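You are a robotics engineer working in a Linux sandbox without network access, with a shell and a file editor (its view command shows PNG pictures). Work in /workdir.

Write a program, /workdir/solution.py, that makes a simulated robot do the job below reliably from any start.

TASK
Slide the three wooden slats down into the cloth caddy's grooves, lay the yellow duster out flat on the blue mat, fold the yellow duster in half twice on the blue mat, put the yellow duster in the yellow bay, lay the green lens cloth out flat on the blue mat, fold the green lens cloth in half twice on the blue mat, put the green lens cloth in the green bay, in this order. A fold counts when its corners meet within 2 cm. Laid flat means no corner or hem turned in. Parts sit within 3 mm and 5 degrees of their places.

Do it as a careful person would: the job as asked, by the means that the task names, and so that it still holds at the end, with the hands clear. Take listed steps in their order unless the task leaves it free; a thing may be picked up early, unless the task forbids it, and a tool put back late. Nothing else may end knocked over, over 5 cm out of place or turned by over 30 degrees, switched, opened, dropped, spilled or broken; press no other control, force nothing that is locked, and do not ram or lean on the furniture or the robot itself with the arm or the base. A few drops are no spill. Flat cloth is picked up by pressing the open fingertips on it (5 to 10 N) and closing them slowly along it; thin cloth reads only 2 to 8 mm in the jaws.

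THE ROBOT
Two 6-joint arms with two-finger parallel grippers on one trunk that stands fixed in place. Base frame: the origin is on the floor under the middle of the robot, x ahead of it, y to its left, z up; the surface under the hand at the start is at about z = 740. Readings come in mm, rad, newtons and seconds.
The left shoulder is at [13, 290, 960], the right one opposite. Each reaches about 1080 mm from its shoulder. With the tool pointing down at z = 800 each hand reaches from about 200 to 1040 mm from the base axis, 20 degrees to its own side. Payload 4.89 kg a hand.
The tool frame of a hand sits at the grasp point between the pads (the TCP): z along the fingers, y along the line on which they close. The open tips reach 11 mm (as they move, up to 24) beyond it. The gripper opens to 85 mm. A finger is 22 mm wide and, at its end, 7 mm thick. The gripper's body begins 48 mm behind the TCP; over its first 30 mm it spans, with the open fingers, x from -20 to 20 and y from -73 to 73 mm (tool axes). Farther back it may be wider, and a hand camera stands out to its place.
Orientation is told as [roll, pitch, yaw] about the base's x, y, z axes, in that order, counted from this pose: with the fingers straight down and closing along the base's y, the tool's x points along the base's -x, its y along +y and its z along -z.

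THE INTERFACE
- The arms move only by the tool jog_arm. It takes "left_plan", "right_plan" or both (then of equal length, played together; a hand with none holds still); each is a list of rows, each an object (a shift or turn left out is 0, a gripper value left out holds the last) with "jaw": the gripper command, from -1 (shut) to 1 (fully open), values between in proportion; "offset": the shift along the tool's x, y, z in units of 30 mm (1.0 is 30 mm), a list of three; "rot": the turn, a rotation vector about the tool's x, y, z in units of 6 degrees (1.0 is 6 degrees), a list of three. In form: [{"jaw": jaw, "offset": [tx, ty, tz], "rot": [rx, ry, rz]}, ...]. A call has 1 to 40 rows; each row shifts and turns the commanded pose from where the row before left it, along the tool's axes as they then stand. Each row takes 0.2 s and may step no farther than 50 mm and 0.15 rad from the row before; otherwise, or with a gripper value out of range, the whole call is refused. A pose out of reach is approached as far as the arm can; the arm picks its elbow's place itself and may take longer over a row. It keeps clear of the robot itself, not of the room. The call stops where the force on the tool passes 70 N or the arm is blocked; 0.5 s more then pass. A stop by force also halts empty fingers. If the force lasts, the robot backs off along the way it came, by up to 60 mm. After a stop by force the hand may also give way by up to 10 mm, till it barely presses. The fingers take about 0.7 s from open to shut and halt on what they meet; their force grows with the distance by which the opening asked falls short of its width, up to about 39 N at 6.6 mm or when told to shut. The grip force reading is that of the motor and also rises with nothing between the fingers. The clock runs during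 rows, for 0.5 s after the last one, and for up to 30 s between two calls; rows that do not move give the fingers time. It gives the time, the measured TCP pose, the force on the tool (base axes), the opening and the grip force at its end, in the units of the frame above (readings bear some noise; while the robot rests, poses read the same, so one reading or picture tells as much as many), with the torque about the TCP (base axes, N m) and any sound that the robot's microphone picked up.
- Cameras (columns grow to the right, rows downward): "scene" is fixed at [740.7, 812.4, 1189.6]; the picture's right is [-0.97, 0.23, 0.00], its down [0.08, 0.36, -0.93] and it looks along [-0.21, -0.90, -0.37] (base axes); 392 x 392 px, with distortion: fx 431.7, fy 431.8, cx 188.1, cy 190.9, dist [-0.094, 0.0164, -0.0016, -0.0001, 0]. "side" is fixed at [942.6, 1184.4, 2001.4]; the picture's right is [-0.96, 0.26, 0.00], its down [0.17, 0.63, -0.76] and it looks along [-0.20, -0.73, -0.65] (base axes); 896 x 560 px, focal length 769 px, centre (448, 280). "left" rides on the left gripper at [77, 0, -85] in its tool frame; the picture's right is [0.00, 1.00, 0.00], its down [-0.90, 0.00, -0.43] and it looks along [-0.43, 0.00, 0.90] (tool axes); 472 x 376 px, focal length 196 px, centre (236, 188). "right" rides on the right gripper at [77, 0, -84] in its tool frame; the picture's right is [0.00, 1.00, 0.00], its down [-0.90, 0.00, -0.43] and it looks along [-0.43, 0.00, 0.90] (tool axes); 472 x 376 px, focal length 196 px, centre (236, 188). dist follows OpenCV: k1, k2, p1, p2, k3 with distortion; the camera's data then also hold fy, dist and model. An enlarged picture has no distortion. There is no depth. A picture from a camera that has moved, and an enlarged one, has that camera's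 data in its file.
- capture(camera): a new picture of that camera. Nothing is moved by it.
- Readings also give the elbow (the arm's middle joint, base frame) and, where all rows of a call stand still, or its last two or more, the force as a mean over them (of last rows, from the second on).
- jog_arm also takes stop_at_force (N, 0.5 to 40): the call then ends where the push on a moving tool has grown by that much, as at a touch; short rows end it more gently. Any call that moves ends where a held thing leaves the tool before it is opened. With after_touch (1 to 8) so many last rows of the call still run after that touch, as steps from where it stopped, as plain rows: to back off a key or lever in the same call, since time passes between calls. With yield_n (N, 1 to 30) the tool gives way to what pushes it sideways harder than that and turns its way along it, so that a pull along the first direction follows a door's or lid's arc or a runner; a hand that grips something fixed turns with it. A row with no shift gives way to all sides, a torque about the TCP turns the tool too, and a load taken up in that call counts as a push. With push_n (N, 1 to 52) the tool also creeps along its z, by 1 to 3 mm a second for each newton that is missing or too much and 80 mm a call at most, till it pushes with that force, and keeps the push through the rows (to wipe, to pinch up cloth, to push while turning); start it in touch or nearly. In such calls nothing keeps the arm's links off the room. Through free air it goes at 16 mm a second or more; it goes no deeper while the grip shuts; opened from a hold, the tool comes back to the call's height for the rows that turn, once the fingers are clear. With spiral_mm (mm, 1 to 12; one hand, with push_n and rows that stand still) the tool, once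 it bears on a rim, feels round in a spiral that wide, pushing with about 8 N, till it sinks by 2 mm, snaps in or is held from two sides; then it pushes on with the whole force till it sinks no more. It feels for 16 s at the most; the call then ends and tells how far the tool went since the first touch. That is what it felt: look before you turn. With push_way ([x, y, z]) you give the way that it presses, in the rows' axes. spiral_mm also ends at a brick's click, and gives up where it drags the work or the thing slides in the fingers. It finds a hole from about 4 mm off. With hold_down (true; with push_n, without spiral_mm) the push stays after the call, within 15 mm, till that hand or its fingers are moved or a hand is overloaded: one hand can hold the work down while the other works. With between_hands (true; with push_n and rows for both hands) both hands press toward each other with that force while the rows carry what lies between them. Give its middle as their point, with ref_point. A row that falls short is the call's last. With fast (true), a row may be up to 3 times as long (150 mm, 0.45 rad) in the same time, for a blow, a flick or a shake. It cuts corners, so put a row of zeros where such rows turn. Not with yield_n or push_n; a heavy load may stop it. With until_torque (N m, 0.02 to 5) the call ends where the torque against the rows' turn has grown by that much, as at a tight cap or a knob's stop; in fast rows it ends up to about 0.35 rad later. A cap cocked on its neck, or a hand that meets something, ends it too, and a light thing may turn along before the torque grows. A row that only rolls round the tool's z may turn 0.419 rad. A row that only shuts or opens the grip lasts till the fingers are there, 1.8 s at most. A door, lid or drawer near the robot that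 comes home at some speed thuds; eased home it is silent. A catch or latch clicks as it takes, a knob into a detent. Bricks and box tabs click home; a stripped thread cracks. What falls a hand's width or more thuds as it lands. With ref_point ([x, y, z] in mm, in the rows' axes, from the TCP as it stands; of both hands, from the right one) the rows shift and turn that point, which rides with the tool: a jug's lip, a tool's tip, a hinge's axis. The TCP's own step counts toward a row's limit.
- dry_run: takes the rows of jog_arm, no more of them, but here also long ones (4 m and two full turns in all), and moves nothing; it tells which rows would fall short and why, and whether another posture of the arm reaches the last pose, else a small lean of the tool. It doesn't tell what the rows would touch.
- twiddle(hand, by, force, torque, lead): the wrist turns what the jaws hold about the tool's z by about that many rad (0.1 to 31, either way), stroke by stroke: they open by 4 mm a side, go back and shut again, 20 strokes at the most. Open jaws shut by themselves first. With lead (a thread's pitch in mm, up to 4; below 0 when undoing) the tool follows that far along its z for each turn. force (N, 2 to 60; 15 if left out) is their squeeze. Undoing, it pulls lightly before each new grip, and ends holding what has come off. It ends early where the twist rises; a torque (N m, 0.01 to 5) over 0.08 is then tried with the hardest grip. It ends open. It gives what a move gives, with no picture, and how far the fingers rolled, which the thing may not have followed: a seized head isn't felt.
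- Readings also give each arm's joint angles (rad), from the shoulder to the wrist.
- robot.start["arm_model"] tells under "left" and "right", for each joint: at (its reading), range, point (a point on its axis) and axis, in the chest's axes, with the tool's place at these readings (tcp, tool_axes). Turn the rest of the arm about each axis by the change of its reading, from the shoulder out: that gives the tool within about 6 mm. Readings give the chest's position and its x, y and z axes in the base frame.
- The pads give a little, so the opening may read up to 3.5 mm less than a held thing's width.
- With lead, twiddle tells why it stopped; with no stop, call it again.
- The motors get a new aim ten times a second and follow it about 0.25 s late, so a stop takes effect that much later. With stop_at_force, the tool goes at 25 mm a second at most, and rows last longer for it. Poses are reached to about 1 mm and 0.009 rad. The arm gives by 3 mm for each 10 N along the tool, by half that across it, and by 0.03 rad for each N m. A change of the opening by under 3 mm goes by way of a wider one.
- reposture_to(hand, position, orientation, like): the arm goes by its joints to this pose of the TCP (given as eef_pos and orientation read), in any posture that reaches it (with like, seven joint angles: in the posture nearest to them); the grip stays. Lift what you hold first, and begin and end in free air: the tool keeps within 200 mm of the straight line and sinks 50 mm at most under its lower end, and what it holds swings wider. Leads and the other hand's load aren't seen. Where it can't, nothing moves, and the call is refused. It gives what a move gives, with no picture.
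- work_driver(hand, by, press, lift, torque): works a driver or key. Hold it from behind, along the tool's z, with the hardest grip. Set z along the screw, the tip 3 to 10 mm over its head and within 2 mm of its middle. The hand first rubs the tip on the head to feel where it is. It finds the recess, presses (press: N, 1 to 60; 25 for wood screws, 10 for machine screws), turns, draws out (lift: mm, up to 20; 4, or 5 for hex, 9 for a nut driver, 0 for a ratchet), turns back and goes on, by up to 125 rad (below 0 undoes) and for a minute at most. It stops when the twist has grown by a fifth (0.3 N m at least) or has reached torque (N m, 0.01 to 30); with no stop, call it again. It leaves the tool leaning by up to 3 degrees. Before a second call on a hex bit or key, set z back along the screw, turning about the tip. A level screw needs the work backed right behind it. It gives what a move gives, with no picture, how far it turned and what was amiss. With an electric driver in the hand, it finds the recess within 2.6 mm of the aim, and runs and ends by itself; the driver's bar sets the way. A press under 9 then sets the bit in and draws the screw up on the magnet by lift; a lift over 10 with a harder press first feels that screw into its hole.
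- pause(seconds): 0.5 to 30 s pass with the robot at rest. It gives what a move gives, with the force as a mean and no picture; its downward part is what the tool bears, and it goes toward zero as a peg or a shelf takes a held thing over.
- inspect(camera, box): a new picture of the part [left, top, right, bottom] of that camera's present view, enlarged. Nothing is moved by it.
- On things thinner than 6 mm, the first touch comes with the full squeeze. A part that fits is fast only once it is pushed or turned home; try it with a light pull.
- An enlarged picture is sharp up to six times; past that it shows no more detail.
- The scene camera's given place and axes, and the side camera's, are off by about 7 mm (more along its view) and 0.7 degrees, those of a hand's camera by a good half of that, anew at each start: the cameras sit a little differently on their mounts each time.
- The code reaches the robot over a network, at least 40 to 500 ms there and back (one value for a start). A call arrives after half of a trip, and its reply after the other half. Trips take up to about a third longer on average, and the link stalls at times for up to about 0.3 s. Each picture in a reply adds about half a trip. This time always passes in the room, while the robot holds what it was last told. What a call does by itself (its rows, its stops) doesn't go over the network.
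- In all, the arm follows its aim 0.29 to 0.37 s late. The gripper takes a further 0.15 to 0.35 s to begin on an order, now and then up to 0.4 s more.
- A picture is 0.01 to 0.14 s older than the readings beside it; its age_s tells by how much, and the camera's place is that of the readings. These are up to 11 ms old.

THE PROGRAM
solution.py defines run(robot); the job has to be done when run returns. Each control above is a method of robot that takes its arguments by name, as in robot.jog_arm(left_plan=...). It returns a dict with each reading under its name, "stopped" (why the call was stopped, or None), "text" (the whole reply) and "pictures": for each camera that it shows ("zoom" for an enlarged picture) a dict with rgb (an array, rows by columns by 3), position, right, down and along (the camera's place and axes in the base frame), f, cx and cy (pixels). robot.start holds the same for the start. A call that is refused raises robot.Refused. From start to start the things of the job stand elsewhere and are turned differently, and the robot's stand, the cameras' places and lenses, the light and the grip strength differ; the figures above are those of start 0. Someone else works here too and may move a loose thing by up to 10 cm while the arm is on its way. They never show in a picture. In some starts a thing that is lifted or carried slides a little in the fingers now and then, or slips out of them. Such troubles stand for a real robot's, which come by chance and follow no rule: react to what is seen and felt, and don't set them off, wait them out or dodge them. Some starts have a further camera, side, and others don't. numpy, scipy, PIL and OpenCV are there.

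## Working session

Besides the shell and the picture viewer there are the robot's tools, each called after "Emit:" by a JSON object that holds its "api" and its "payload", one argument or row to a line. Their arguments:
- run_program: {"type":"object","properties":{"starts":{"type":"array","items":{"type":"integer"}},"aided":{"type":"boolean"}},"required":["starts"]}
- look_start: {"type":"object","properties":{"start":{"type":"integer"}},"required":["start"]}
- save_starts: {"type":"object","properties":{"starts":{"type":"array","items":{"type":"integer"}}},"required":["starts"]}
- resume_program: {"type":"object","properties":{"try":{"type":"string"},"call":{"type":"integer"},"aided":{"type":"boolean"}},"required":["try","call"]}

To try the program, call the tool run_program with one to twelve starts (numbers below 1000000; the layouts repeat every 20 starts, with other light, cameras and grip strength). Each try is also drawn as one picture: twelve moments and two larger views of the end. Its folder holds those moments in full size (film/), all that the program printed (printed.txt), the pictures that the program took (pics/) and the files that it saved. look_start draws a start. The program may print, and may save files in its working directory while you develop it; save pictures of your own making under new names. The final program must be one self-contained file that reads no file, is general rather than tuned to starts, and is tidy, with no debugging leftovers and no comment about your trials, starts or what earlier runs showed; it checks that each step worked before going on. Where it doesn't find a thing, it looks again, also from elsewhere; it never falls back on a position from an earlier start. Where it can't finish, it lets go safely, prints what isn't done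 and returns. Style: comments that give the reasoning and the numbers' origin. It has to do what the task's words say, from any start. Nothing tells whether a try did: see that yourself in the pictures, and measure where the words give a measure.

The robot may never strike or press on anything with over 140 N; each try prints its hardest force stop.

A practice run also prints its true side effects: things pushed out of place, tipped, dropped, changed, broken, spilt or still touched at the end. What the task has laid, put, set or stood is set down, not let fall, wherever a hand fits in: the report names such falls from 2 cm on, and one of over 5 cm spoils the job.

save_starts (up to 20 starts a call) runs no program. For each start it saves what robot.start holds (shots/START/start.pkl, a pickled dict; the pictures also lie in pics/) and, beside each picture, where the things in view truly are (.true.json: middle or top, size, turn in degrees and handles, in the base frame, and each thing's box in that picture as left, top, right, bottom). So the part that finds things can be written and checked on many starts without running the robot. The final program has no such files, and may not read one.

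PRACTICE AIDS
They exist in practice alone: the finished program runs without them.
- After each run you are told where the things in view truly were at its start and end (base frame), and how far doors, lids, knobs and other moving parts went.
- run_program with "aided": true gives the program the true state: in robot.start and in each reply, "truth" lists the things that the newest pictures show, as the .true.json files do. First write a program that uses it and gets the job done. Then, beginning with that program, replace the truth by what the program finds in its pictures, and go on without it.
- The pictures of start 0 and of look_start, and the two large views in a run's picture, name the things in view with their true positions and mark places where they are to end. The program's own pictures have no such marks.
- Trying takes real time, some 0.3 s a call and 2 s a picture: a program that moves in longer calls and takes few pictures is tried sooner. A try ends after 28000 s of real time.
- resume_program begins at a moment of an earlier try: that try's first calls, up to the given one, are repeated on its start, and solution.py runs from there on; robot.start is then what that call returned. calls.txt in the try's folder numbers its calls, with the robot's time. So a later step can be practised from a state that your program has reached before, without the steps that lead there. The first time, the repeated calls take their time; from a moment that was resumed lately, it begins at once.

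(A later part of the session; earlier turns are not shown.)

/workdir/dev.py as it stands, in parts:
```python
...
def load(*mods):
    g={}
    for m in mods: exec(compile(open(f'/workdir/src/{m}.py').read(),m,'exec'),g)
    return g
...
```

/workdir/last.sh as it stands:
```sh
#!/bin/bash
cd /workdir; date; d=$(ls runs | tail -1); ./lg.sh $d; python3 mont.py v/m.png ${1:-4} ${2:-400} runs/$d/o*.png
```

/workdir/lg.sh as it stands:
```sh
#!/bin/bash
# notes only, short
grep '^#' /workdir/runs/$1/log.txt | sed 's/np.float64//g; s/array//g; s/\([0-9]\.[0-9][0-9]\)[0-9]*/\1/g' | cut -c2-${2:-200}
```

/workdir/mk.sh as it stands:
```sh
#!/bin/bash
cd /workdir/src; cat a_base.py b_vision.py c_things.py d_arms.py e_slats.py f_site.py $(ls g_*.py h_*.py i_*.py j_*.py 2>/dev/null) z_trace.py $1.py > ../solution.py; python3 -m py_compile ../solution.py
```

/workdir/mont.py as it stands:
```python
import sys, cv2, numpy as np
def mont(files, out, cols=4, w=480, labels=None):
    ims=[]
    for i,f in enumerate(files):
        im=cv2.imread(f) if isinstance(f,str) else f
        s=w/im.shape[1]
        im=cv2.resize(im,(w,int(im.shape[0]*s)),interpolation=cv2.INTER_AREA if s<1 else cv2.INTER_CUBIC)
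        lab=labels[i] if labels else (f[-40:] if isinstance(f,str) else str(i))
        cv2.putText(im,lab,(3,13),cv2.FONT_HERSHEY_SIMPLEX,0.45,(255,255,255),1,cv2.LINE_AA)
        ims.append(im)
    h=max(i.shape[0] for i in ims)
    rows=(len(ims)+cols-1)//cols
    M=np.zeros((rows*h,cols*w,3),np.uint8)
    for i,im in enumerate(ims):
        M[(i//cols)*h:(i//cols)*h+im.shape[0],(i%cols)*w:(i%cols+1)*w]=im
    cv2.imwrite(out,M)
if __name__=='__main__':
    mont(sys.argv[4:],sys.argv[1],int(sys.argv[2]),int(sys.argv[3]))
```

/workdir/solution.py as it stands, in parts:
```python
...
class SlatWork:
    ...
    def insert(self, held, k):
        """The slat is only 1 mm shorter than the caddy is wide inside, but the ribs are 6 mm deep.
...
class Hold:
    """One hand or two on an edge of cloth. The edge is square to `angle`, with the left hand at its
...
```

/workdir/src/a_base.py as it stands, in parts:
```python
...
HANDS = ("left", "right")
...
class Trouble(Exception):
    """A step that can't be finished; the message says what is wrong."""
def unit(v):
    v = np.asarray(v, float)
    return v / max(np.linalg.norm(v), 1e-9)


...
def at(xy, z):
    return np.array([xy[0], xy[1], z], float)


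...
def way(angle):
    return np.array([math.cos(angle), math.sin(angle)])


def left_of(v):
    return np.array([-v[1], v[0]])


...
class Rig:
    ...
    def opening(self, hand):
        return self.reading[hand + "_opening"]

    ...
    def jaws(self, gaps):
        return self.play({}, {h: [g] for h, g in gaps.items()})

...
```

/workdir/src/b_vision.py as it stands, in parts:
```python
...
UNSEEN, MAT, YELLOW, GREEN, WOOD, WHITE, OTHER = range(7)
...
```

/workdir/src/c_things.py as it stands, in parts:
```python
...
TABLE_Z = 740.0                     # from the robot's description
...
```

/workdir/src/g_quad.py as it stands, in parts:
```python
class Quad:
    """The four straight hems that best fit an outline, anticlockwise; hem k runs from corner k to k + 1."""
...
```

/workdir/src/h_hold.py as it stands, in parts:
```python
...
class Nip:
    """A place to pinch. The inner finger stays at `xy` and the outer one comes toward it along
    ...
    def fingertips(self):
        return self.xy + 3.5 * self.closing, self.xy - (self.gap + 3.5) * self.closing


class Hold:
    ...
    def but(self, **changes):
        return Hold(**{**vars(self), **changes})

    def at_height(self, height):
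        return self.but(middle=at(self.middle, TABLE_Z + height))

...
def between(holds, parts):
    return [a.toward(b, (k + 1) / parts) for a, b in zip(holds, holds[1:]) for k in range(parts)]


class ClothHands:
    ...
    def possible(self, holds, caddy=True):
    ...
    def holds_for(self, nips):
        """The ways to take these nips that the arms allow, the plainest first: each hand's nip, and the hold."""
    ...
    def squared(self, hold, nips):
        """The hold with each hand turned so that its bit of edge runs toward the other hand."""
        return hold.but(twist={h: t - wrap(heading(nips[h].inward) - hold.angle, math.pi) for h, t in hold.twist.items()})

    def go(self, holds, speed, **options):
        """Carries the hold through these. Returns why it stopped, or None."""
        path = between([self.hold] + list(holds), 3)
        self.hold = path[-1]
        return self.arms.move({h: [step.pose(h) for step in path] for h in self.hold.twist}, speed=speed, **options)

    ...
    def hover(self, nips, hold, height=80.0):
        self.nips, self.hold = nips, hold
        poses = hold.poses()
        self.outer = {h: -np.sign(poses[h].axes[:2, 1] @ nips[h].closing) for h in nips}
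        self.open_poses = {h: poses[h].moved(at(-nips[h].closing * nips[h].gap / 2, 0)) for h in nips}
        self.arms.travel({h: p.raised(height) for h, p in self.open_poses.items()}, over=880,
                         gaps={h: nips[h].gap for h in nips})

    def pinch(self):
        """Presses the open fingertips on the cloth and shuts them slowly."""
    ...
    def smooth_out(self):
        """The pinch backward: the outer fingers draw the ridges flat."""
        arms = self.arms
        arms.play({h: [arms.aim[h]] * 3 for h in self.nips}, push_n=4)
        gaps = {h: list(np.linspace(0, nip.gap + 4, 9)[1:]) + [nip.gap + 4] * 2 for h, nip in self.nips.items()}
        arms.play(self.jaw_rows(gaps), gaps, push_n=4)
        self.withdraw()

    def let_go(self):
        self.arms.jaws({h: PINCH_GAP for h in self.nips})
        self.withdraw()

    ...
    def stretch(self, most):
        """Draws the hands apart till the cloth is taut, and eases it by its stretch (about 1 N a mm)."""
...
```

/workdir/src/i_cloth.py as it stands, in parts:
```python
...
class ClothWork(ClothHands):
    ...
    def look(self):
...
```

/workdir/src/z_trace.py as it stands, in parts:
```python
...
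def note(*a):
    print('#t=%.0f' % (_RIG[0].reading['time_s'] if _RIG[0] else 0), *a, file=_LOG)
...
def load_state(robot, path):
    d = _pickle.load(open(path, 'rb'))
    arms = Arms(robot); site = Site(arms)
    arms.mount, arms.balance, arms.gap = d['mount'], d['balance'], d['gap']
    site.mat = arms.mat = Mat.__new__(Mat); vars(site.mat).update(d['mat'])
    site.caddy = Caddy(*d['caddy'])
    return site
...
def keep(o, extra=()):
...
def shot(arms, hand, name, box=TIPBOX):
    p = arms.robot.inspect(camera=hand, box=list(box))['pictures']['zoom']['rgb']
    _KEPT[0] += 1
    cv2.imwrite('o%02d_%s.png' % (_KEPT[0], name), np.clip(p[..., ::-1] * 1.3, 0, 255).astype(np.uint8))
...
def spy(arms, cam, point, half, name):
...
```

View /workdir/v/m.png

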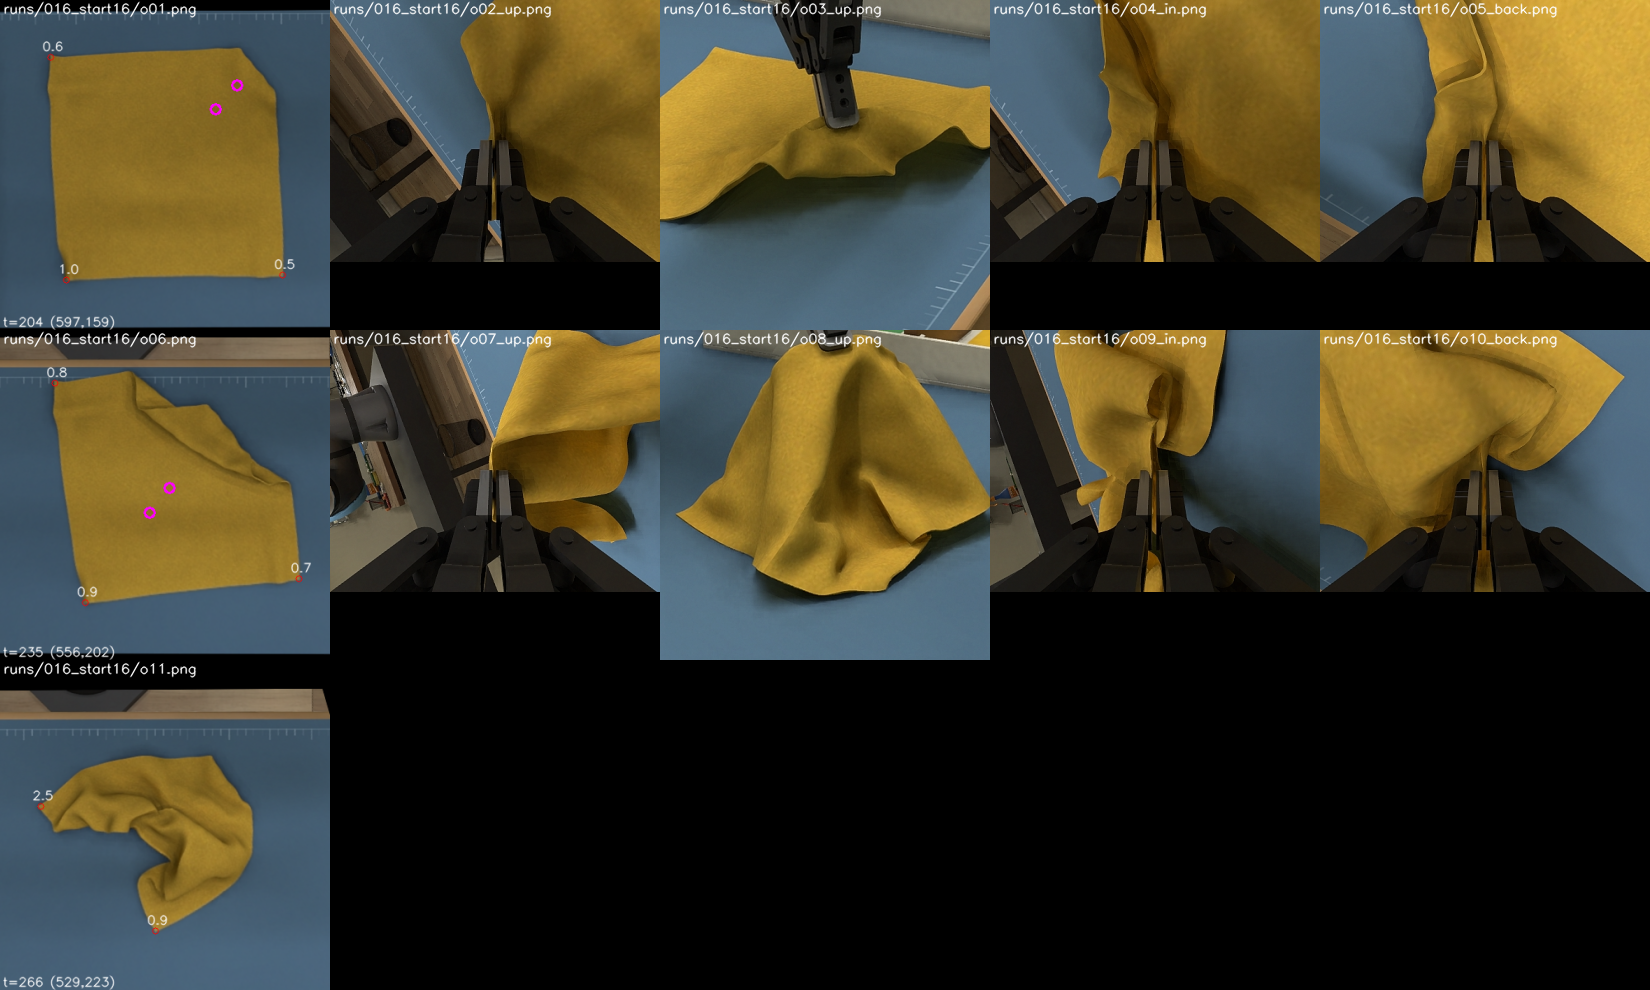

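```bash
cd /workdir; python3 mont.py v/m.png 8 230 runs/013_start0/o0[1-8].png runs/013_start6/o0[1-8].png runs/013_start7/o0[1-8].png runs/013_start2/o1[0-7].png runs/013_start3/o1[0-7].png
```

```text
(no output)
```

View /workdir/v/m.png

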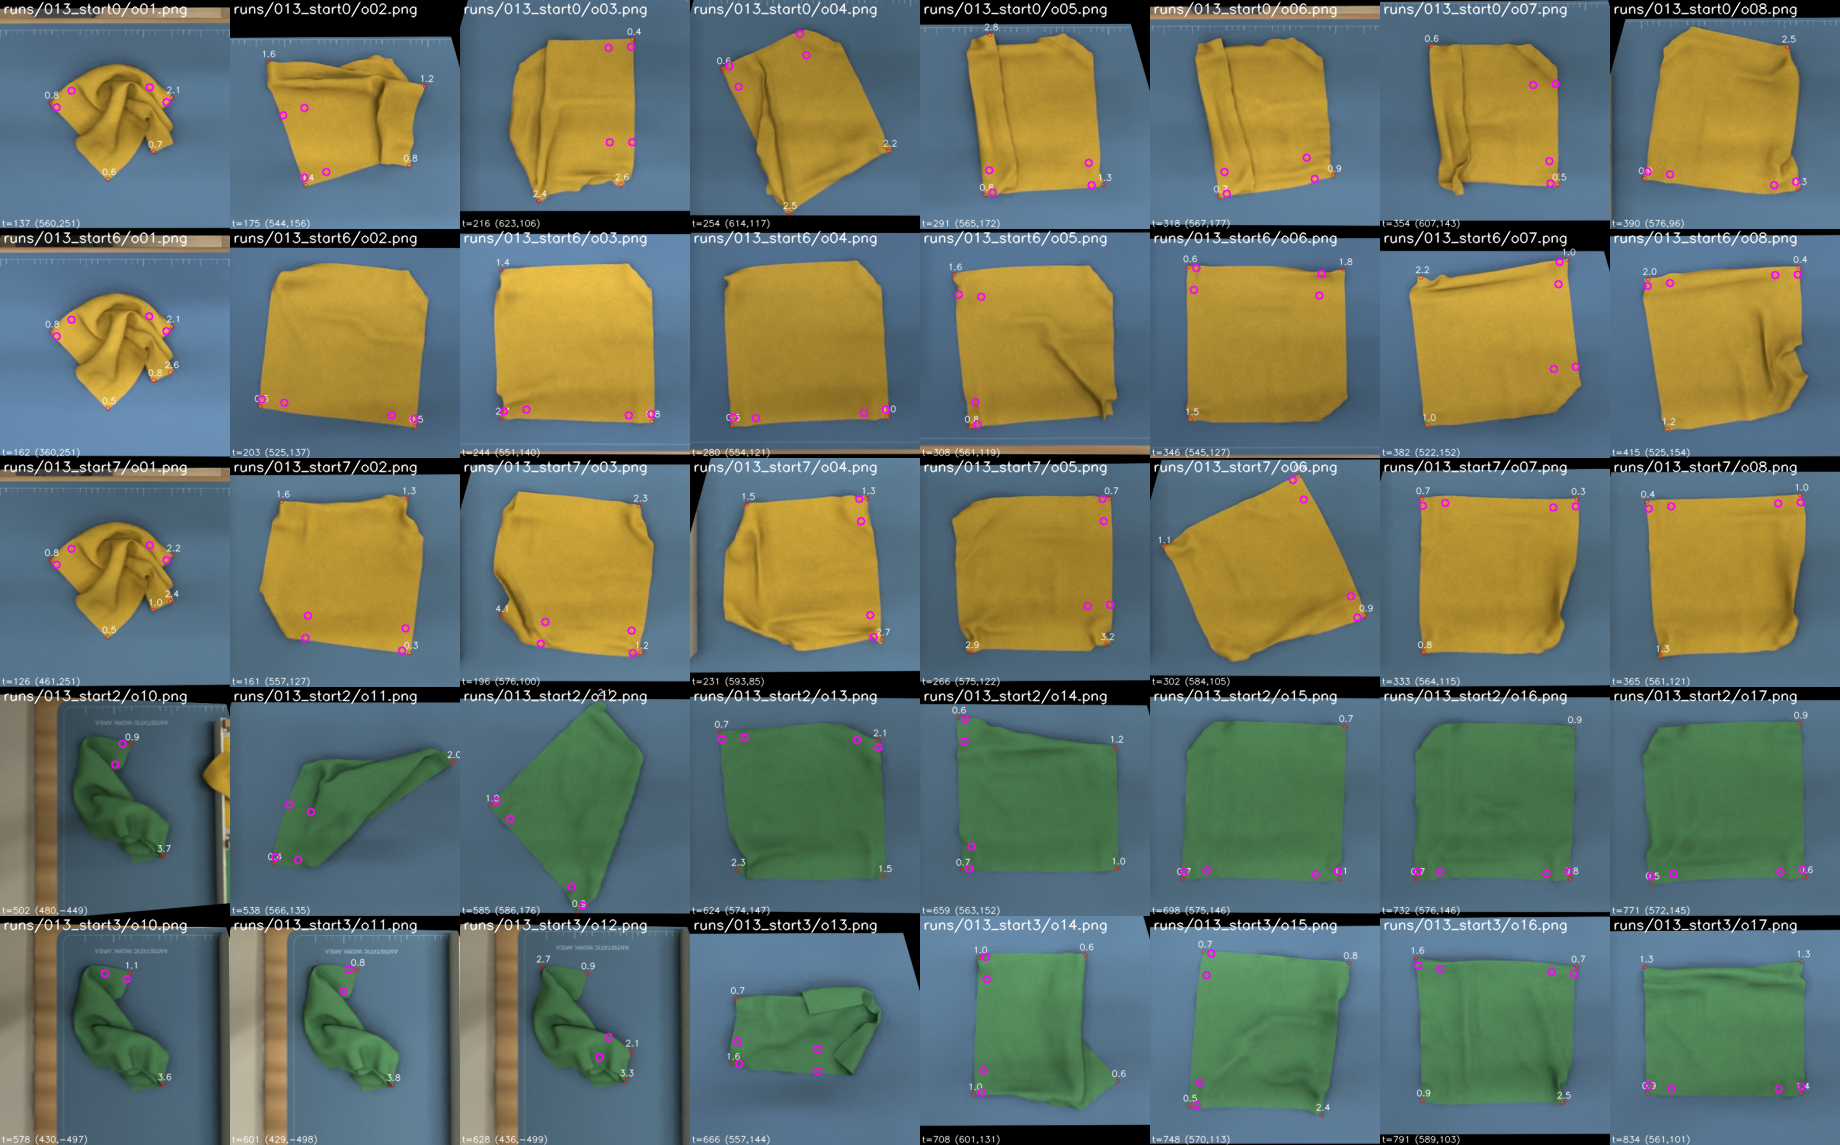

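```bash
cd /workdir; cat > src/exp8.py <<'EOF'
def edge_nips(w,q,k,gap=32,shallow=13):
    a,b=q.corners[k],q.corners[(k+1)%4]; u=q.along[k]; f=left_of(u)
    return [Nip(a+(gap+6)*u+shallow*f,u,f,gap),Nip(b-(gap+6)*u+shallow*f,-u,f,gap)]
def lay(w,o,nips,flip):
    arms=w.arms
    for nips,hold in w.holds_for(nips):
        sq=w.squared(hold,nips); fw=-np.sign(sum(n.inward for n in nips.values())@way(hold.angle))*(-1 if flip else 1)
        ahead=fw*way(0)
        P=lambda d,z,p=0: sq.but(middle=at(w.spot+ahead*d,TABLE_Z+z),angle=0.0,pitch=p)
        path=[hold.at_height(60),hold.but(middle=at(hold.middle[:2]*0.6+0.4*w.spot,TABLE_Z+290)),P(-185,290),P(-165,262),P(-90,215),P(125,7,0.5*fw*flip)]
        if w.possible(between([hold]+path,2)): break
    else: raise Trouble('no way')
    keep(o,[p for n in nips.values() for p in n.fingertips()])
    w.hover(nips,hold); w.pinch(); w.go(path[:1],speed=100); w.go(path[1:3],speed=200)
    w.stretch(295); path=[s.but(span=w.hold.span) for s in path]
    w.go(path[3:],speed=130); w.near=w.spot
    if flip: w.let_go()
    else: w.smooth_out()
@guarded
def run(robot):
    site=load_state(robot,'/workdir/runs/013_start16/slats.pkl'); arms=site.arms
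    w=ClothWork(site,YELLOW); w.near=np.array([603,150.]); w.spot=np.array([590,140.])
    for flip in (1,0):
        o=w.look(); q=Quad(o); note(q.sides,q.corner_gaps,q.hem_gaps)
        k=int(np.argmax(-q.along[:,1]*-1)) if True else 0
        k=max(range(4),key=lambda k:(q.corners[k]+q.corners[(k+1)%4])[0])
        lay(w,o,edge_nips(w,q,k),flip)
    o=w.look(); q=Quad(o); note(q.sides,q.corner_gaps,q.hem_gaps)
EOF
./mk.sh exp8
```

```text
(no output)
```

Emit:
{"api": "resume_program", "payload": {
  "try": "013_start16",
  "call": 112
}}

```text
start 16: the program ran to its end; ended at 266 s after 29 calls; force stops 0; side effects: none; picture: runs/017_start16/film.png
truly, at the start (base frame, mm): cloth caddy middle [648.0, -171.0, 760.0], turned -90.0 degrees; caddy slat middle [546.0, 68.0, 763.0], turned -102.0 degrees; caddy slat middle [785.0, -13.0, 763.0], turned 172.0 degrees; caddy slat middle [697.0, 108.0, 763.0], turned 52.0 degrees; yellow duster middle [554.0, 263.0, 754.0]; blue mat top [670.0, 100.0, 740.0], turned 90.0 degrees; yellow bay top [554.0, -172.0, 744.0], turned 0.0 degrees; green lens cloth middle [592.0, -437.0, 756.0]; green bay top [742.0, -171.0, 744.0], turned 0.0 degrees
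truly, at the end (base frame, mm): cloth caddy middle [648.0, -169.0, 760.0], turned -89.0 degrees; caddy slat middle [836.0, -168.0, 767.0], turned 90.0 degrees; caddy slat middle [460.0, -171.0, 767.0], turned 90.0 degrees; caddy slat middle [648.0, -169.0, 767.0], turned -90.0 degrees; yellow duster middle [598.0, 132.0, 743.0]; blue mat top [670.0, 100.0, 740.0], turned 90.0 degrees; yellow bay top [554.0, -170.0, 744.0], turned 1.0 degrees; green lens cloth middle [592.0, -437.0, 756.0]; green bay top [742.0, -168.0, 744.0], turned 1.0 degrees
```

```bash
/workdir/last.sh 3 500
```

```text
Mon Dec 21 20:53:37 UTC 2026
t=204 [272.9 267.6 270.4 275.7] [32.4  4.5  6.2  2.7] [1.3 1.8 1.3 8.2]
t=214 pinched [3.1, 4.4]
t=221 stretched 214 2.0 True
t=233 [269.6 218.2 274.  223.5] [ 2.8  3.1  4.8 27.1] [1.7 1.6 3.  6.2]
t=244 pinched [2.0, 2.3]
t=251 stretched 218 2.1 True
t=266 [274.9 266.1 272.5 258. ] [3.4 3.9 6.3 1.5] [1.3 1.1 2.6 2.3]
```

View /workdir/v/m.png

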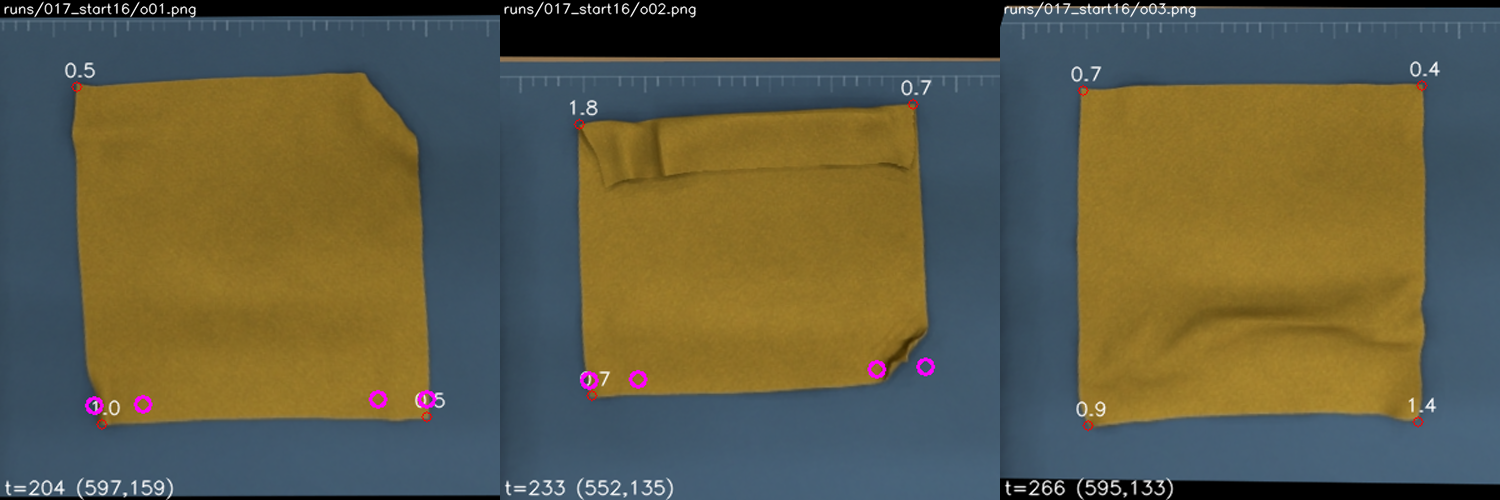

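```bash
cd /workdir; cat > src/exp9.py <<'EOF'
def fold(w,o,turn_to,gap,pitch):
    arms=w.arms; q=Quad(o); note(q.sides,q.corner_gaps,q.hem_gaps)
    if q.sides.max()/q.sides.min()>1.4: k=int(np.argmax(q.sides[:2]))
    else: k=int(np.argmax(np.abs(q.along[:2,0])))
    a=(q.corners[k]+q.corners[k+1])/2; b=(q.corners[k+2]+q.corners[(k+3)%4])/2
    u=unit(b-a); f=left_of(u); L=(q.sides[k]+q.sides[k+2])/4
    nips=[Nip(a+13*u+f*gap/2,f,f,gap),Nip(b-13*u+f*gap/2,f,f,gap)]
    for nips,hold in w.holds_for(nips):
        for fw in (-1,1):
            ahead=fw*way(turn_to)
            P=lambda d,z,p=0: hold.but(middle=at(w.spot+ahead*d,TABLE_Z+z),angle=turn_to,pitch=p*fw)
            H=L-gap/2
            path=[hold.at_height(40),hold.at_height(H+20),P(-130,H+20),P(-110,H+3),P(-55,H-30),P(65,6,pitch)]
            if w.possible(between([hold]+path,2)): break
        else: continue
        break
    else: raise Trouble('no way')
    note('hold',hold.angle,hold.twist,hold.lean,fw)
    keep(o,[p for n in nips.values() for p in n.fingertips()])
    w.hover(nips,hold); w.pinch(); w.go(path[:3],speed=100)
    note('up',[arms.opening(h) for h in HANDS])
    spy(arms,'scene',at(path[2].middle,820),150,'hang')
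    w.go(path[3:5],speed=100); B=(96,60,376,280)
    shot(arms,'left','down',B)
    w.go(path[5:],speed=100); shot(arms,'left','laid',B)
    arms.jaws({h:14 for h in HANDS}); shot(arms,'left','open',B)
    w.go([P(62,20,pitch),P(62,60,0)],speed=60); shot(arms,'left','off',B)
    w.near=w.spot
@guarded
def run(robot):
    site=load_state(robot,'/workdir/runs/013_start16/slats.pkl'); arms=site.arms
    w=ClothWork(site,YELLOW); w.near=np.array([603,150.]); w.spot=np.array([590,140.])
    fold(w,w.look(),0.7,26,0.5)
    fold(w,w.look(),0.0,26,0.5)
    o=w.look(); q=Quad(o); note(q.sides,q.corner_gaps,q.hem_gaps)
    spy(arms,'scene',at(o.middle,745),110,'end')
EOF
./mk.sh exp9
```

```text
(no output)
```

Emit:
{"api": "resume_program", "payload": {
  "try": "013_start16",
  "call": 112
}}

```text
start 16: the program ran to its end; ended at 204 s after 2 calls; force stops 0; side effects: none; picture: runs/018_start16/film.png
truly, at the start (base frame, mm): cloth caddy middle [648.0, -171.0, 760.0], turned -90.0 degrees; caddy slat middle [546.0, 68.0, 763.0], turned -102.0 degrees; caddy slat middle [785.0, -13.0, 763.0], turned 172.0 degrees; caddy slat middle [697.0, 108.0, 763.0], turned 52.0 degrees; yellow duster middle [554.0, 263.0, 754.0]; blue mat top [670.0, 100.0, 740.0], turned 90.0 degrees; yellow bay top [554.0, -172.0, 744.0], turned 0.0 degrees; green lens cloth middle [592.0, -437.0, 756.0]; green bay top [742.0, -171.0, 744.0], turned 0.0 degrees
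truly, at the end (base frame, mm): cloth caddy middle [648.0, -169.0, 760.0], turned -89.0 degrees; caddy slat middle [836.0, -168.0, 767.0], turned 90.0 degrees; caddy slat middle [460.0, -171.0, 767.0], turned 90.0 degrees; caddy slat middle [648.0, -169.0, 767.0], turned -90.0 degrees; yellow duster middle [596.0, 159.0, 742.0]; blue mat top [670.0, 100.0, 740.0], turned 90.0 degrees; yellow bay top [554.0, -170.0, 744.0], turned 1.0 degrees; green lens cloth middle [592.0, -437.0, 756.0]; green bay top [742.0, -168.0, 744.0], turned 1.0 degrees
EXC Trouble('no way')
```

```bash
/workdir/last.sh 6 310
```

```text
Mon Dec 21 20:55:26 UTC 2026
t=204 [273.2 267.7 270.7 275.8] [32.5  4.7  6.3  3. ] [1.  1.5 1.5 8.3]
t=204 EXC Traceback (most recent call last):
```

View /workdir/v/m.png

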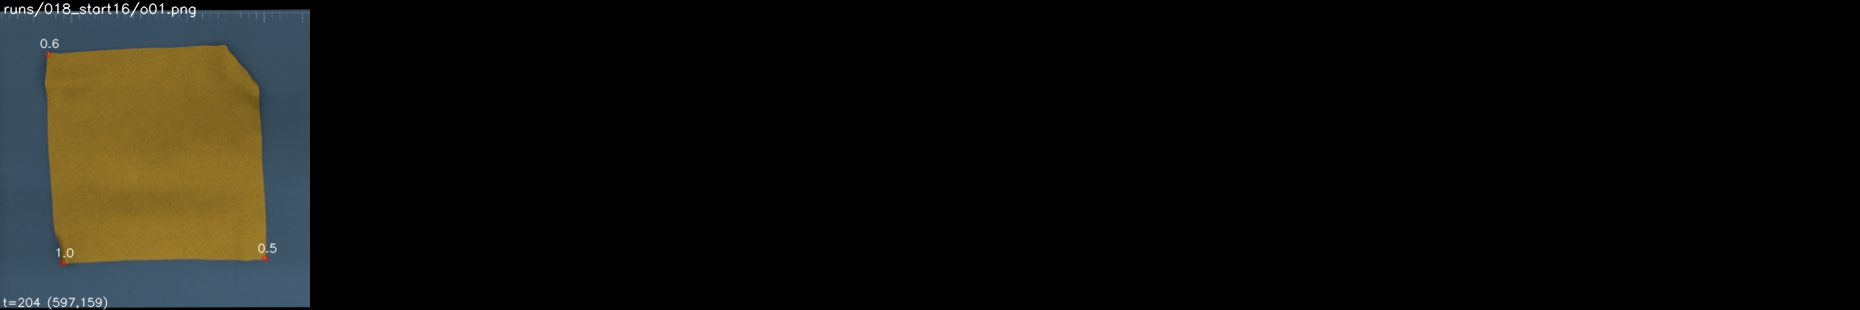

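```bash
cd /workdir; cat t6.py | head -20; cat > t9.py <<'EOF'
import pickle,sys,numpy as np,os
os.chdir('/tmp'); sys.path.insert(0,'/workdir')
from solution import *
class R: pass
r=R(); r.start=pickle.load(open('/workdir/shots/16/start.pkl','rb'))
site=load_state(r,'/workdir/runs/013_start16/slats.pkl'); w=ClothWork(site,YELLOW)
for span in (246,113):
  for xy in ((480,140),(590,140),(700,140),(590,30)):
    print('span',span,xy)
    for pitch in (-0.5,-0.3,0,0.3,0.5):
        row=''
        for a in np.arange(-1.6,1.61,0.2):
            c='.'
            for l in (0,0.17,0.3):
                h=Hold(at(xy,746),a,span,{'left':0,'right':0},{'left':l,'right':l},pitch)
                if w.possible([h],caddy=False): c=str(int(l*10+.5)); break
            row+=c
        print('  %4.1f %s'%(pitch,row),end='')
    print()
EOF
python3 t9.py
```

```text
from dev import *
import time, types
g=load('a_base','b_vision','c_things','d_arms','e_slats','f_site','g_outline','h_hold','i_cloth'); g['note']=print; globals().update(g)
np.set_printoptions(precision=2,suppress=True)
st,mat,caddy=site_of(g,'runs/007_start0/slats.pkl')
rob=types.SimpleNamespace(start=pickle.load(open('shots/0/start.pkl','rb')))
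arms=Arms(rob); site=Site(arms); site.mat=arms.mat=mat; site.caddy=caddy
views=[View(pic(f'runs/007_start0/pics/{n}_{h}.png'),st['mount'][h],True,st['balance'][h]) for n,h in (('097','left'),('098','right'),('100','left'),('101','right'))]
for f,h,c,near in (('104','left',YELLOW,(570,250)),('105','right',GREEN,(585,-430)),('131','left',YELLOW,(500,200))):
    v=View(pic(f'runs/008_start0/pics/{f}_zoom.png'),st['mount'][h],False,st['balance'][h])
    o=find_outline(v,c,near,mat,caddy)
    w=ClothWork(site,c); w.spot=np.array([592,130.])
    for score,nips0,drop in w.choices(o)[:(12 if c==GREEN else 0)]:
        t=time.time(); r=None
        for nips,hold in itertools.islice(w.holds_for(nips0),6):
            r=w.lay_path(nips,hold,drop)
            if r: break
        print(round(score),[n.xy for n in nips0],drop,r and (hold.angle,hold.twist,hold.lean,r[2].angle,r[2].pitch,r[2].middle,r[-1].middle),round(time.time()-t,1))
span 246 (480, 140)
  -0.5 ..000000000000000  -0.3 ..000000000000000   0.0 .0000000000000000   0.3 00000000000000000   0.5 00000000000000000
span 246 (590, 140)
  -0.5 ..000000000000000  -0.3 ..000000000000000   0.0 .0000000000000000   0.3 0000000000000000.   0.5 000000000000.....
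span 246 (700, 140)
  -0.5 ..000000000000000  -0.3 ..000000000000000   0.0 .0000000000000...   0.3 20000000000......   0.5 0000000002.......
span 246 (590, 30)
  -0.5 .000000000000000.  -0.3 .0000000000000000   0.0 00000000000000000   0.3 00000000000000000   0.5 00000000000000000
span 113 (480, 140)
  -0.5 ...22222222222222  -0.3 ..222222222222222   0.0 .2222222222222222   0.3 22222222222222222   0.5 22222222222222222
span 113 (590, 140)
  -0.5 ...22222222222222  -0.3 ..222222222222222   0.0 .2222222222222222   0.3 22222222222222222   0.5 222222222222.....
span 113 (700, 140)
  -0.5 ...2222222222222.  -0.3 ..222222222222222   0.0 .22222222222222..   0.3 32222222222......   0.5 222222222........
span 113 (590, 30)
  -0.5 ..22222222222222.  -0.3 .222222222222222.   0.0 22222222222222222   0.3 22222222222222222   0.5 22222222222222222
```

```bash
cd /workdir; cat > t9.py <<'EOF'
import pickle,sys,numpy as np,os
os.chdir('/tmp'); sys.path.insert(0,'/workdir')
from solution import *
class R: pass
r=R(); r.start=pickle.load(open('/workdir/shots/16/start.pkl','rb'))
site=load_state(r,'/workdir/runs/013_start16/slats.pkl'); w=ClothWork(site,YELLOW); w.spot=np.array([590,140.])
a=np.array([597,25.]);b=np.array([597,295.]);u=unit(b-a);f=left_of(u);gap=26;L=136;turn_to=.7;pitch=.5
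nips=[Nip(a+13*u+f*gap/2,f,f,gap),Nip(b-13*u+f*gap/2,f,f,gap)]
for nips,hold in itertools.islice(w.holds_for(nips),2):
  for fw in (-1,1):
    ahead=fw*way(turn_to)
    P=lambda d,z,p=0: hold.but(middle=at(w.spot+ahead*d,TABLE_Z+z),angle=turn_to,pitch=p*fw)
    H=L-gap/2
    path=[hold.at_height(40),hold.at_height(H+20),P(-130,H+20),P(-110,H+3),P(-55,H-30),P(65,6,pitch)]
    print(vars(hold),[w.possible([p]) for p in path],[w.possible([p],False) for p in path])
EOF
python3 t9.py; grep -A12 Traceback runs/018_start16/log.txt
```

```text
{'middle': array([584., 160., 740.]), 'angle': 0.0, 'span': 244.0, 'twist': {'right': 0.0, 'left': 0.0}, 'lean': {'right': 0.0, 'left': 0.0}, 'pitch': 0.0} [True, True, False, True, True, True] [True, True, False, True, True, True]
{'middle': array([584., 160., 740.]), 'angle': 0.0, 'span': 244.0, 'twist': {'right': 0.0, 'left': 0.0}, 'lean': {'right': 0.0, 'left': 0.0}, 'pitch': 0.0} [True, True, True, True, True, False] [True, True, True, True, True, False]
{'middle': array([584., 160., 740.]), 'angle': 0.0, 'span': 244.0, 'twist': {'right': 0.0, 'left': 0.0}, 'lean': {'right': 0.0, 'left': 0.17}, 'pitch': 0.0} [True, True, False, True, True, True] [True, True, False, True, True, True]
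{'middle': array([584., 160., 740.]), 'angle': 0.0, 'span': 244.0, 'twist': {'right': 0.0, 'left': 0.0}, 'lean': {'right': 0.0, 'left': 0.17}, 'pitch': 0.0} [True, True, True, True, True, False] [True, True, True, True, True, False]
#t=204 EXC Traceback (most recent call last):
  File "solution.py", line 1504, in run
    try: f(robot)
         ~^^^^^^^
  File "solution.py", line 1550, in run
    fold(w,w.look(),0.7,26,0.5)
    ~~~~^^^^^^^^^^^^^^^^^^^^^^^
  File "solution.py", line 1534, in fold
    else: raise Trouble('no way')
          ^^^^^^^^^^^^^^^^^^^^^^^
<run_path>.Trouble: no way
```

```bash
cd /workdir; sed -i 's/fold(w,w.look(),0.7,26,0.5)/fold(w,w.look(),-0.7,26,0.5)/; s/w.spot=np.array(\[590,140.\])/w.spot=np.array([560,125.])/' src/exp9.py; ./mk.sh exp9
```

```text
(no output)
```

Emit:
{"api": "resume_program", "payload": {
  "try": "013_start16",
  "call": 112
}}

```text
start 16: the program ran to its end; ended at 264 s after 37 calls; force stops 0; side effects: none; picture: runs/019_start16/film.png
truly, at the start (base frame, mm): cloth caddy middle [648.0, -171.0, 760.0], turned -90.0 degrees; caddy slat middle [546.0, 68.0, 763.0], turned -102.0 degrees; caddy slat middle [785.0, -13.0, 763.0], turned 172.0 degrees; caddy slat middle [697.0, 108.0, 763.0], turned 52.0 degrees; yellow duster middle [554.0, 263.0, 754.0]; blue mat top [670.0, 100.0, 740.0], turned 90.0 degrees; yellow bay top [554.0, -172.0, 744.0], turned 0.0 degrees; green lens cloth middle [592.0, -437.0, 756.0]; green bay top [742.0, -171.0, 744.0], turned 0.0 degrees
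truly, at the end (base frame, mm): cloth caddy middle [648.0, -169.0, 760.0], turned -89.0 degrees; caddy slat middle [836.0, -168.0, 767.0], turned 90.0 degrees; caddy slat middle [460.0, -171.0, 767.0], turned 90.0 degrees; caddy slat middle [648.0, -169.0, 767.0], turned -90.0 degrees; yellow duster middle [580.0, 145.0, 755.0]; blue mat top [670.0, 100.0, 740.0], turned 90.0 degrees; yellow bay top [554.0, -170.0, 744.0], turned 1.0 degrees; green lens cloth middle [592.0, -437.0, 756.0]; green bay top [742.0, -168.0, 744.0], turned 1.0 degrees
```

```bash
/workdir/last.sh 6 310
```

```text
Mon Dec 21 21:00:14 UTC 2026
t=204 [273.3 267.6 270.7 275.7] [32.5  4.6  6.3  2.9] [1.  1.5 1.5 8.3]
t=204 hold 0.03 {'right': 0.0, 'left': 0.0} {'right': 0.0, 'left': 0.0} -1
t=215 pinched [2.8, 0.3]
t=218 up [0.1, 2.8]
t=232 [155.6 289.   94.1 226.4] [ 2.9 31.8  3.4  1.1] [14.9 28.6  1.1 24.4]
t=232 hold 0.48 {'right': -1.33e-15, 'left': -1.33e-15} {'right': 0.17, 'left': 0.3} -1
t=244 pinched [0.2, 1.8]
t=248 up [1.8, 0.2]
t=263 [139.6 157.8 113.8 151.4] [ 4.7  3.  16.3 12.2] [ 1.3  7.9 11.9 10.2]
```

View /workdir/v/m.png

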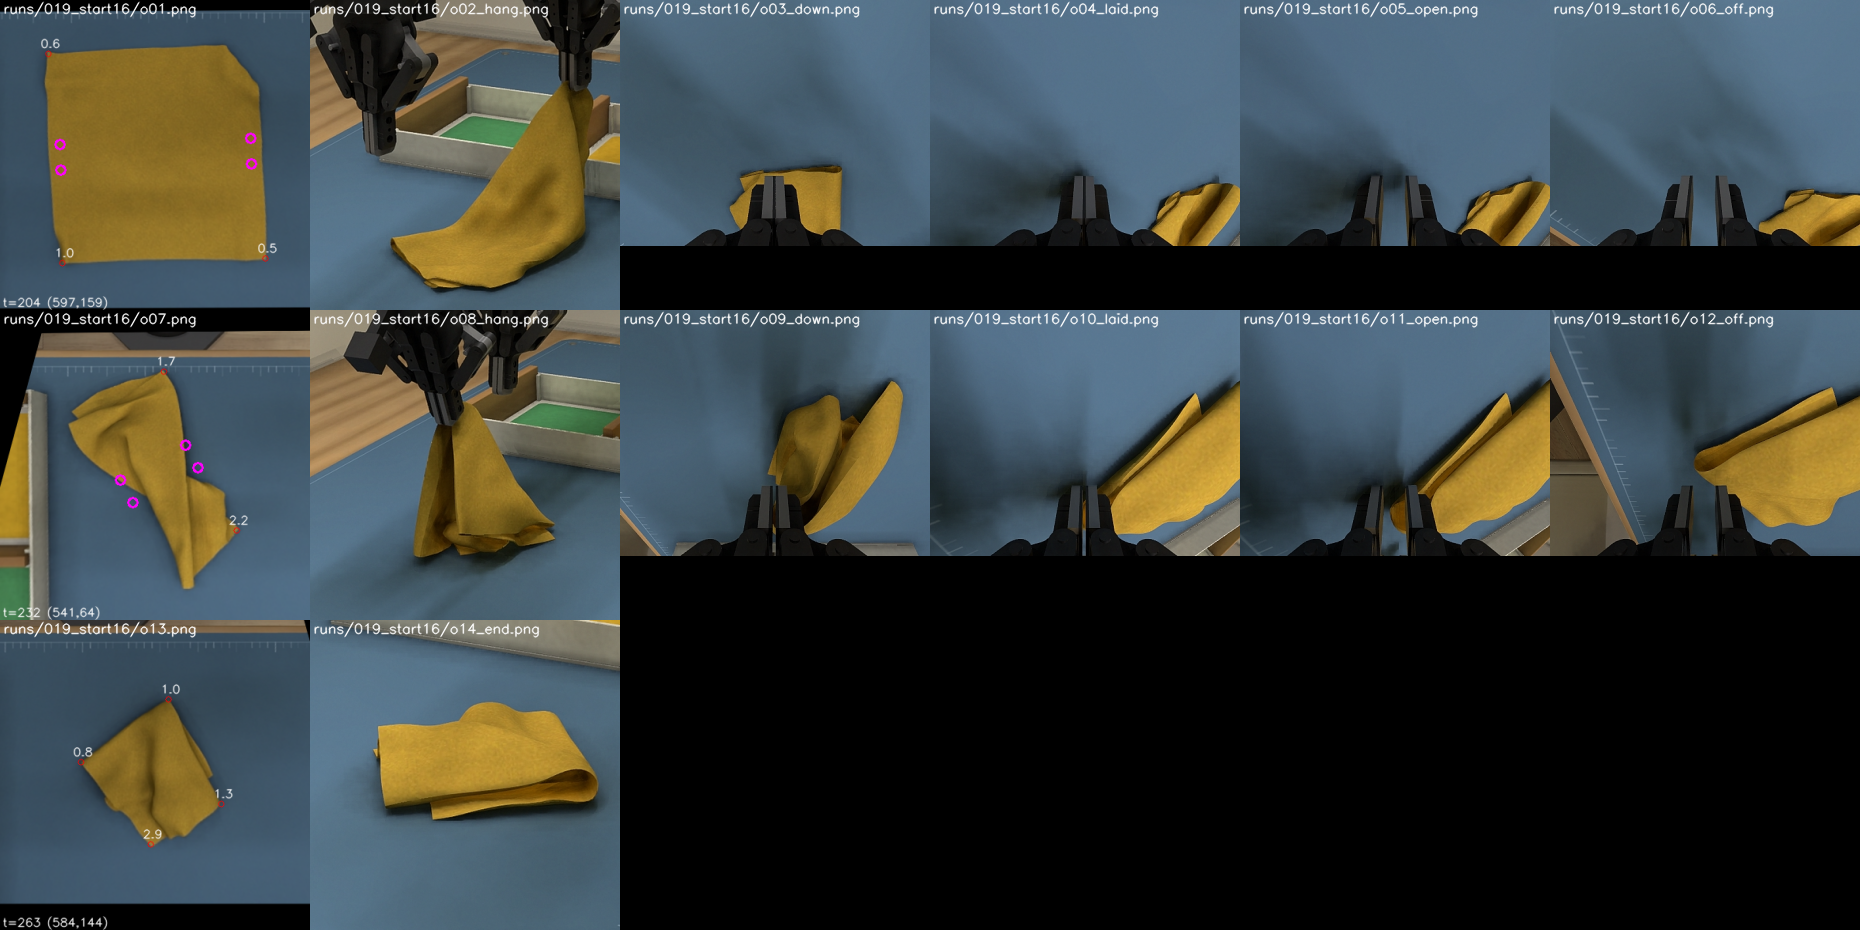

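```bash
cd /workdir; sed -i 's/-0.7,26,0.5/-0.7,36,0.5/; s/0.0,26,0.5/0.0,40,0.5/' src/exp9.py; ./mk.sh exp9; grep -n "t=21[0-8]" runs/019_start16/log.txt | cut -c1-250
```

```text
5:   t=210.1 w=11 l n7 p[590.1 283.7 768.7] e[-0.8  1.   0.7] F[ 0.7 -0.3 -0.4] o26.1 | r n7 p[597.6  37.7 767.6] e[-1.9  0.8 -0.4] F[-0.4  0.5  0.2] o26.4 |   
6:   t=211.3 w=15 l n3 p[590.5 283.7 765.1] e[-0.4  1.  -2.9] F[-0.7 -0.1  4.4] o26.1 | r n3 p[597.7  37.8 765.1] e[-1.8  0.9 -2.9] F[-0.7 -0.2  5.6] o26.4 |  {'push_n': 7.0} 
7:   t=214.8 w=27 l n11 p[578.1 283.6 765.6] e[0.6 0.4 0.5] F[ 0.9 -0.3  6.7] o0.3 | r n11 p[586.1  36.9 765.6] e[ 1.4 -0.4  0.5] F[1.2 0.7 6.6] o2.8 |  {'push_n': 7.0} 
8:#t=215 pinched [2.8, 0.3]
9:   t=218.2 w=42 l n20 p[654.2 220.2 905.1] e[-84.5  84.9  -1.7] F[-0.3  0.2  0.9] o0.1 | r n20 p[578.5  -9.4 903.9] e[-1.7 43.4 -2.9] F[-0.1  1.   0.1] o2.8 |   stopped in row 14 (left hand): the held thing left the tool; the commanded pose is now 
10:#t=218 up [0.1, 2.8]
```

Emit:
{"api": "resume_program", "payload": {
  "try": "013_start16",
  "call": 112
}}

```text
start 16: the program ran to its end; ended at 266 s after 37 calls; force stops 0; side effects: none; picture: runs/020_start16/film.png
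truly, at the start (base frame, mm): cloth caddy middle [648.0, -171.0, 760.0], turned -90.0 degrees; caddy slat middle [546.0, 68.0, 763.0], turned -102.0 degrees; caddy slat middle [785.0, -13.0, 763.0], turned 172.0 degrees; caddy slat middle [697.0, 108.0, 763.0], turned 52.0 degrees; yellow duster middle [554.0, 263.0, 754.0]; blue mat top [670.0, 100.0, 740.0], turned 90.0 degrees; yellow bay top [554.0, -172.0, 744.0], turned 0.0 degrees; green lens cloth middle [592.0, -437.0, 756.0]; green bay top [742.0, -171.0, 744.0], turned 0.0 degrees
truly, at the end (base frame, mm): cloth caddy middle [648.0, -169.0, 760.0], turned -89.0 degrees; caddy slat middle [836.0, -168.0, 767.0], turned 90.0 degrees; caddy slat middle [460.0, -171.0, 767.0], turned 90.0 degrees; caddy slat middle [648.0, -169.0, 767.0], turned -90.0 degrees; yellow duster middle [552.0, 121.0, 745.0]; blue mat top [670.0, 100.0, 740.0], turned 90.0 degrees; yellow bay top [554.0, -170.0, 744.0], turned 1.0 degrees; green lens cloth middle [592.0, -437.0, 756.0]; green bay top [742.0, -168.0, 744.0], turned 1.0 degrees
```

```bash
/workdir/last.sh 6 310
```

```text
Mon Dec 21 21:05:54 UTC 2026
t=204 [273.2 267.4 270.7 275.5] [32.4  4.5  6.5  2.5] [1.3 1.5 1.6 8.2]
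t=204 hold 0.03 {'right': 0.0, 'left': 0.0} {'right': 0.0, 'left': 0.0} -1
t=215 pinched [3.7, 2.8]
t=220 up [2.8, 2.3]
t=233 [137.5 273.6 137.4 277.7] [3.7 2.7 2.9 1.3] [1.  1.4 1.5 1.5]
t=233 hold 0.88 {'right': 0.0, 'left': 0.0} {'right': 0.17, 'left': 0.17} -1
t=245 pinched [6.1, 5.1]
t=250 up [5.0, 4.6]
t=266 [140.8 141.1 139.4 138.3] [1.1 2.2 2.7 2.7] [1.4 1.3 1.1 1.4]
```

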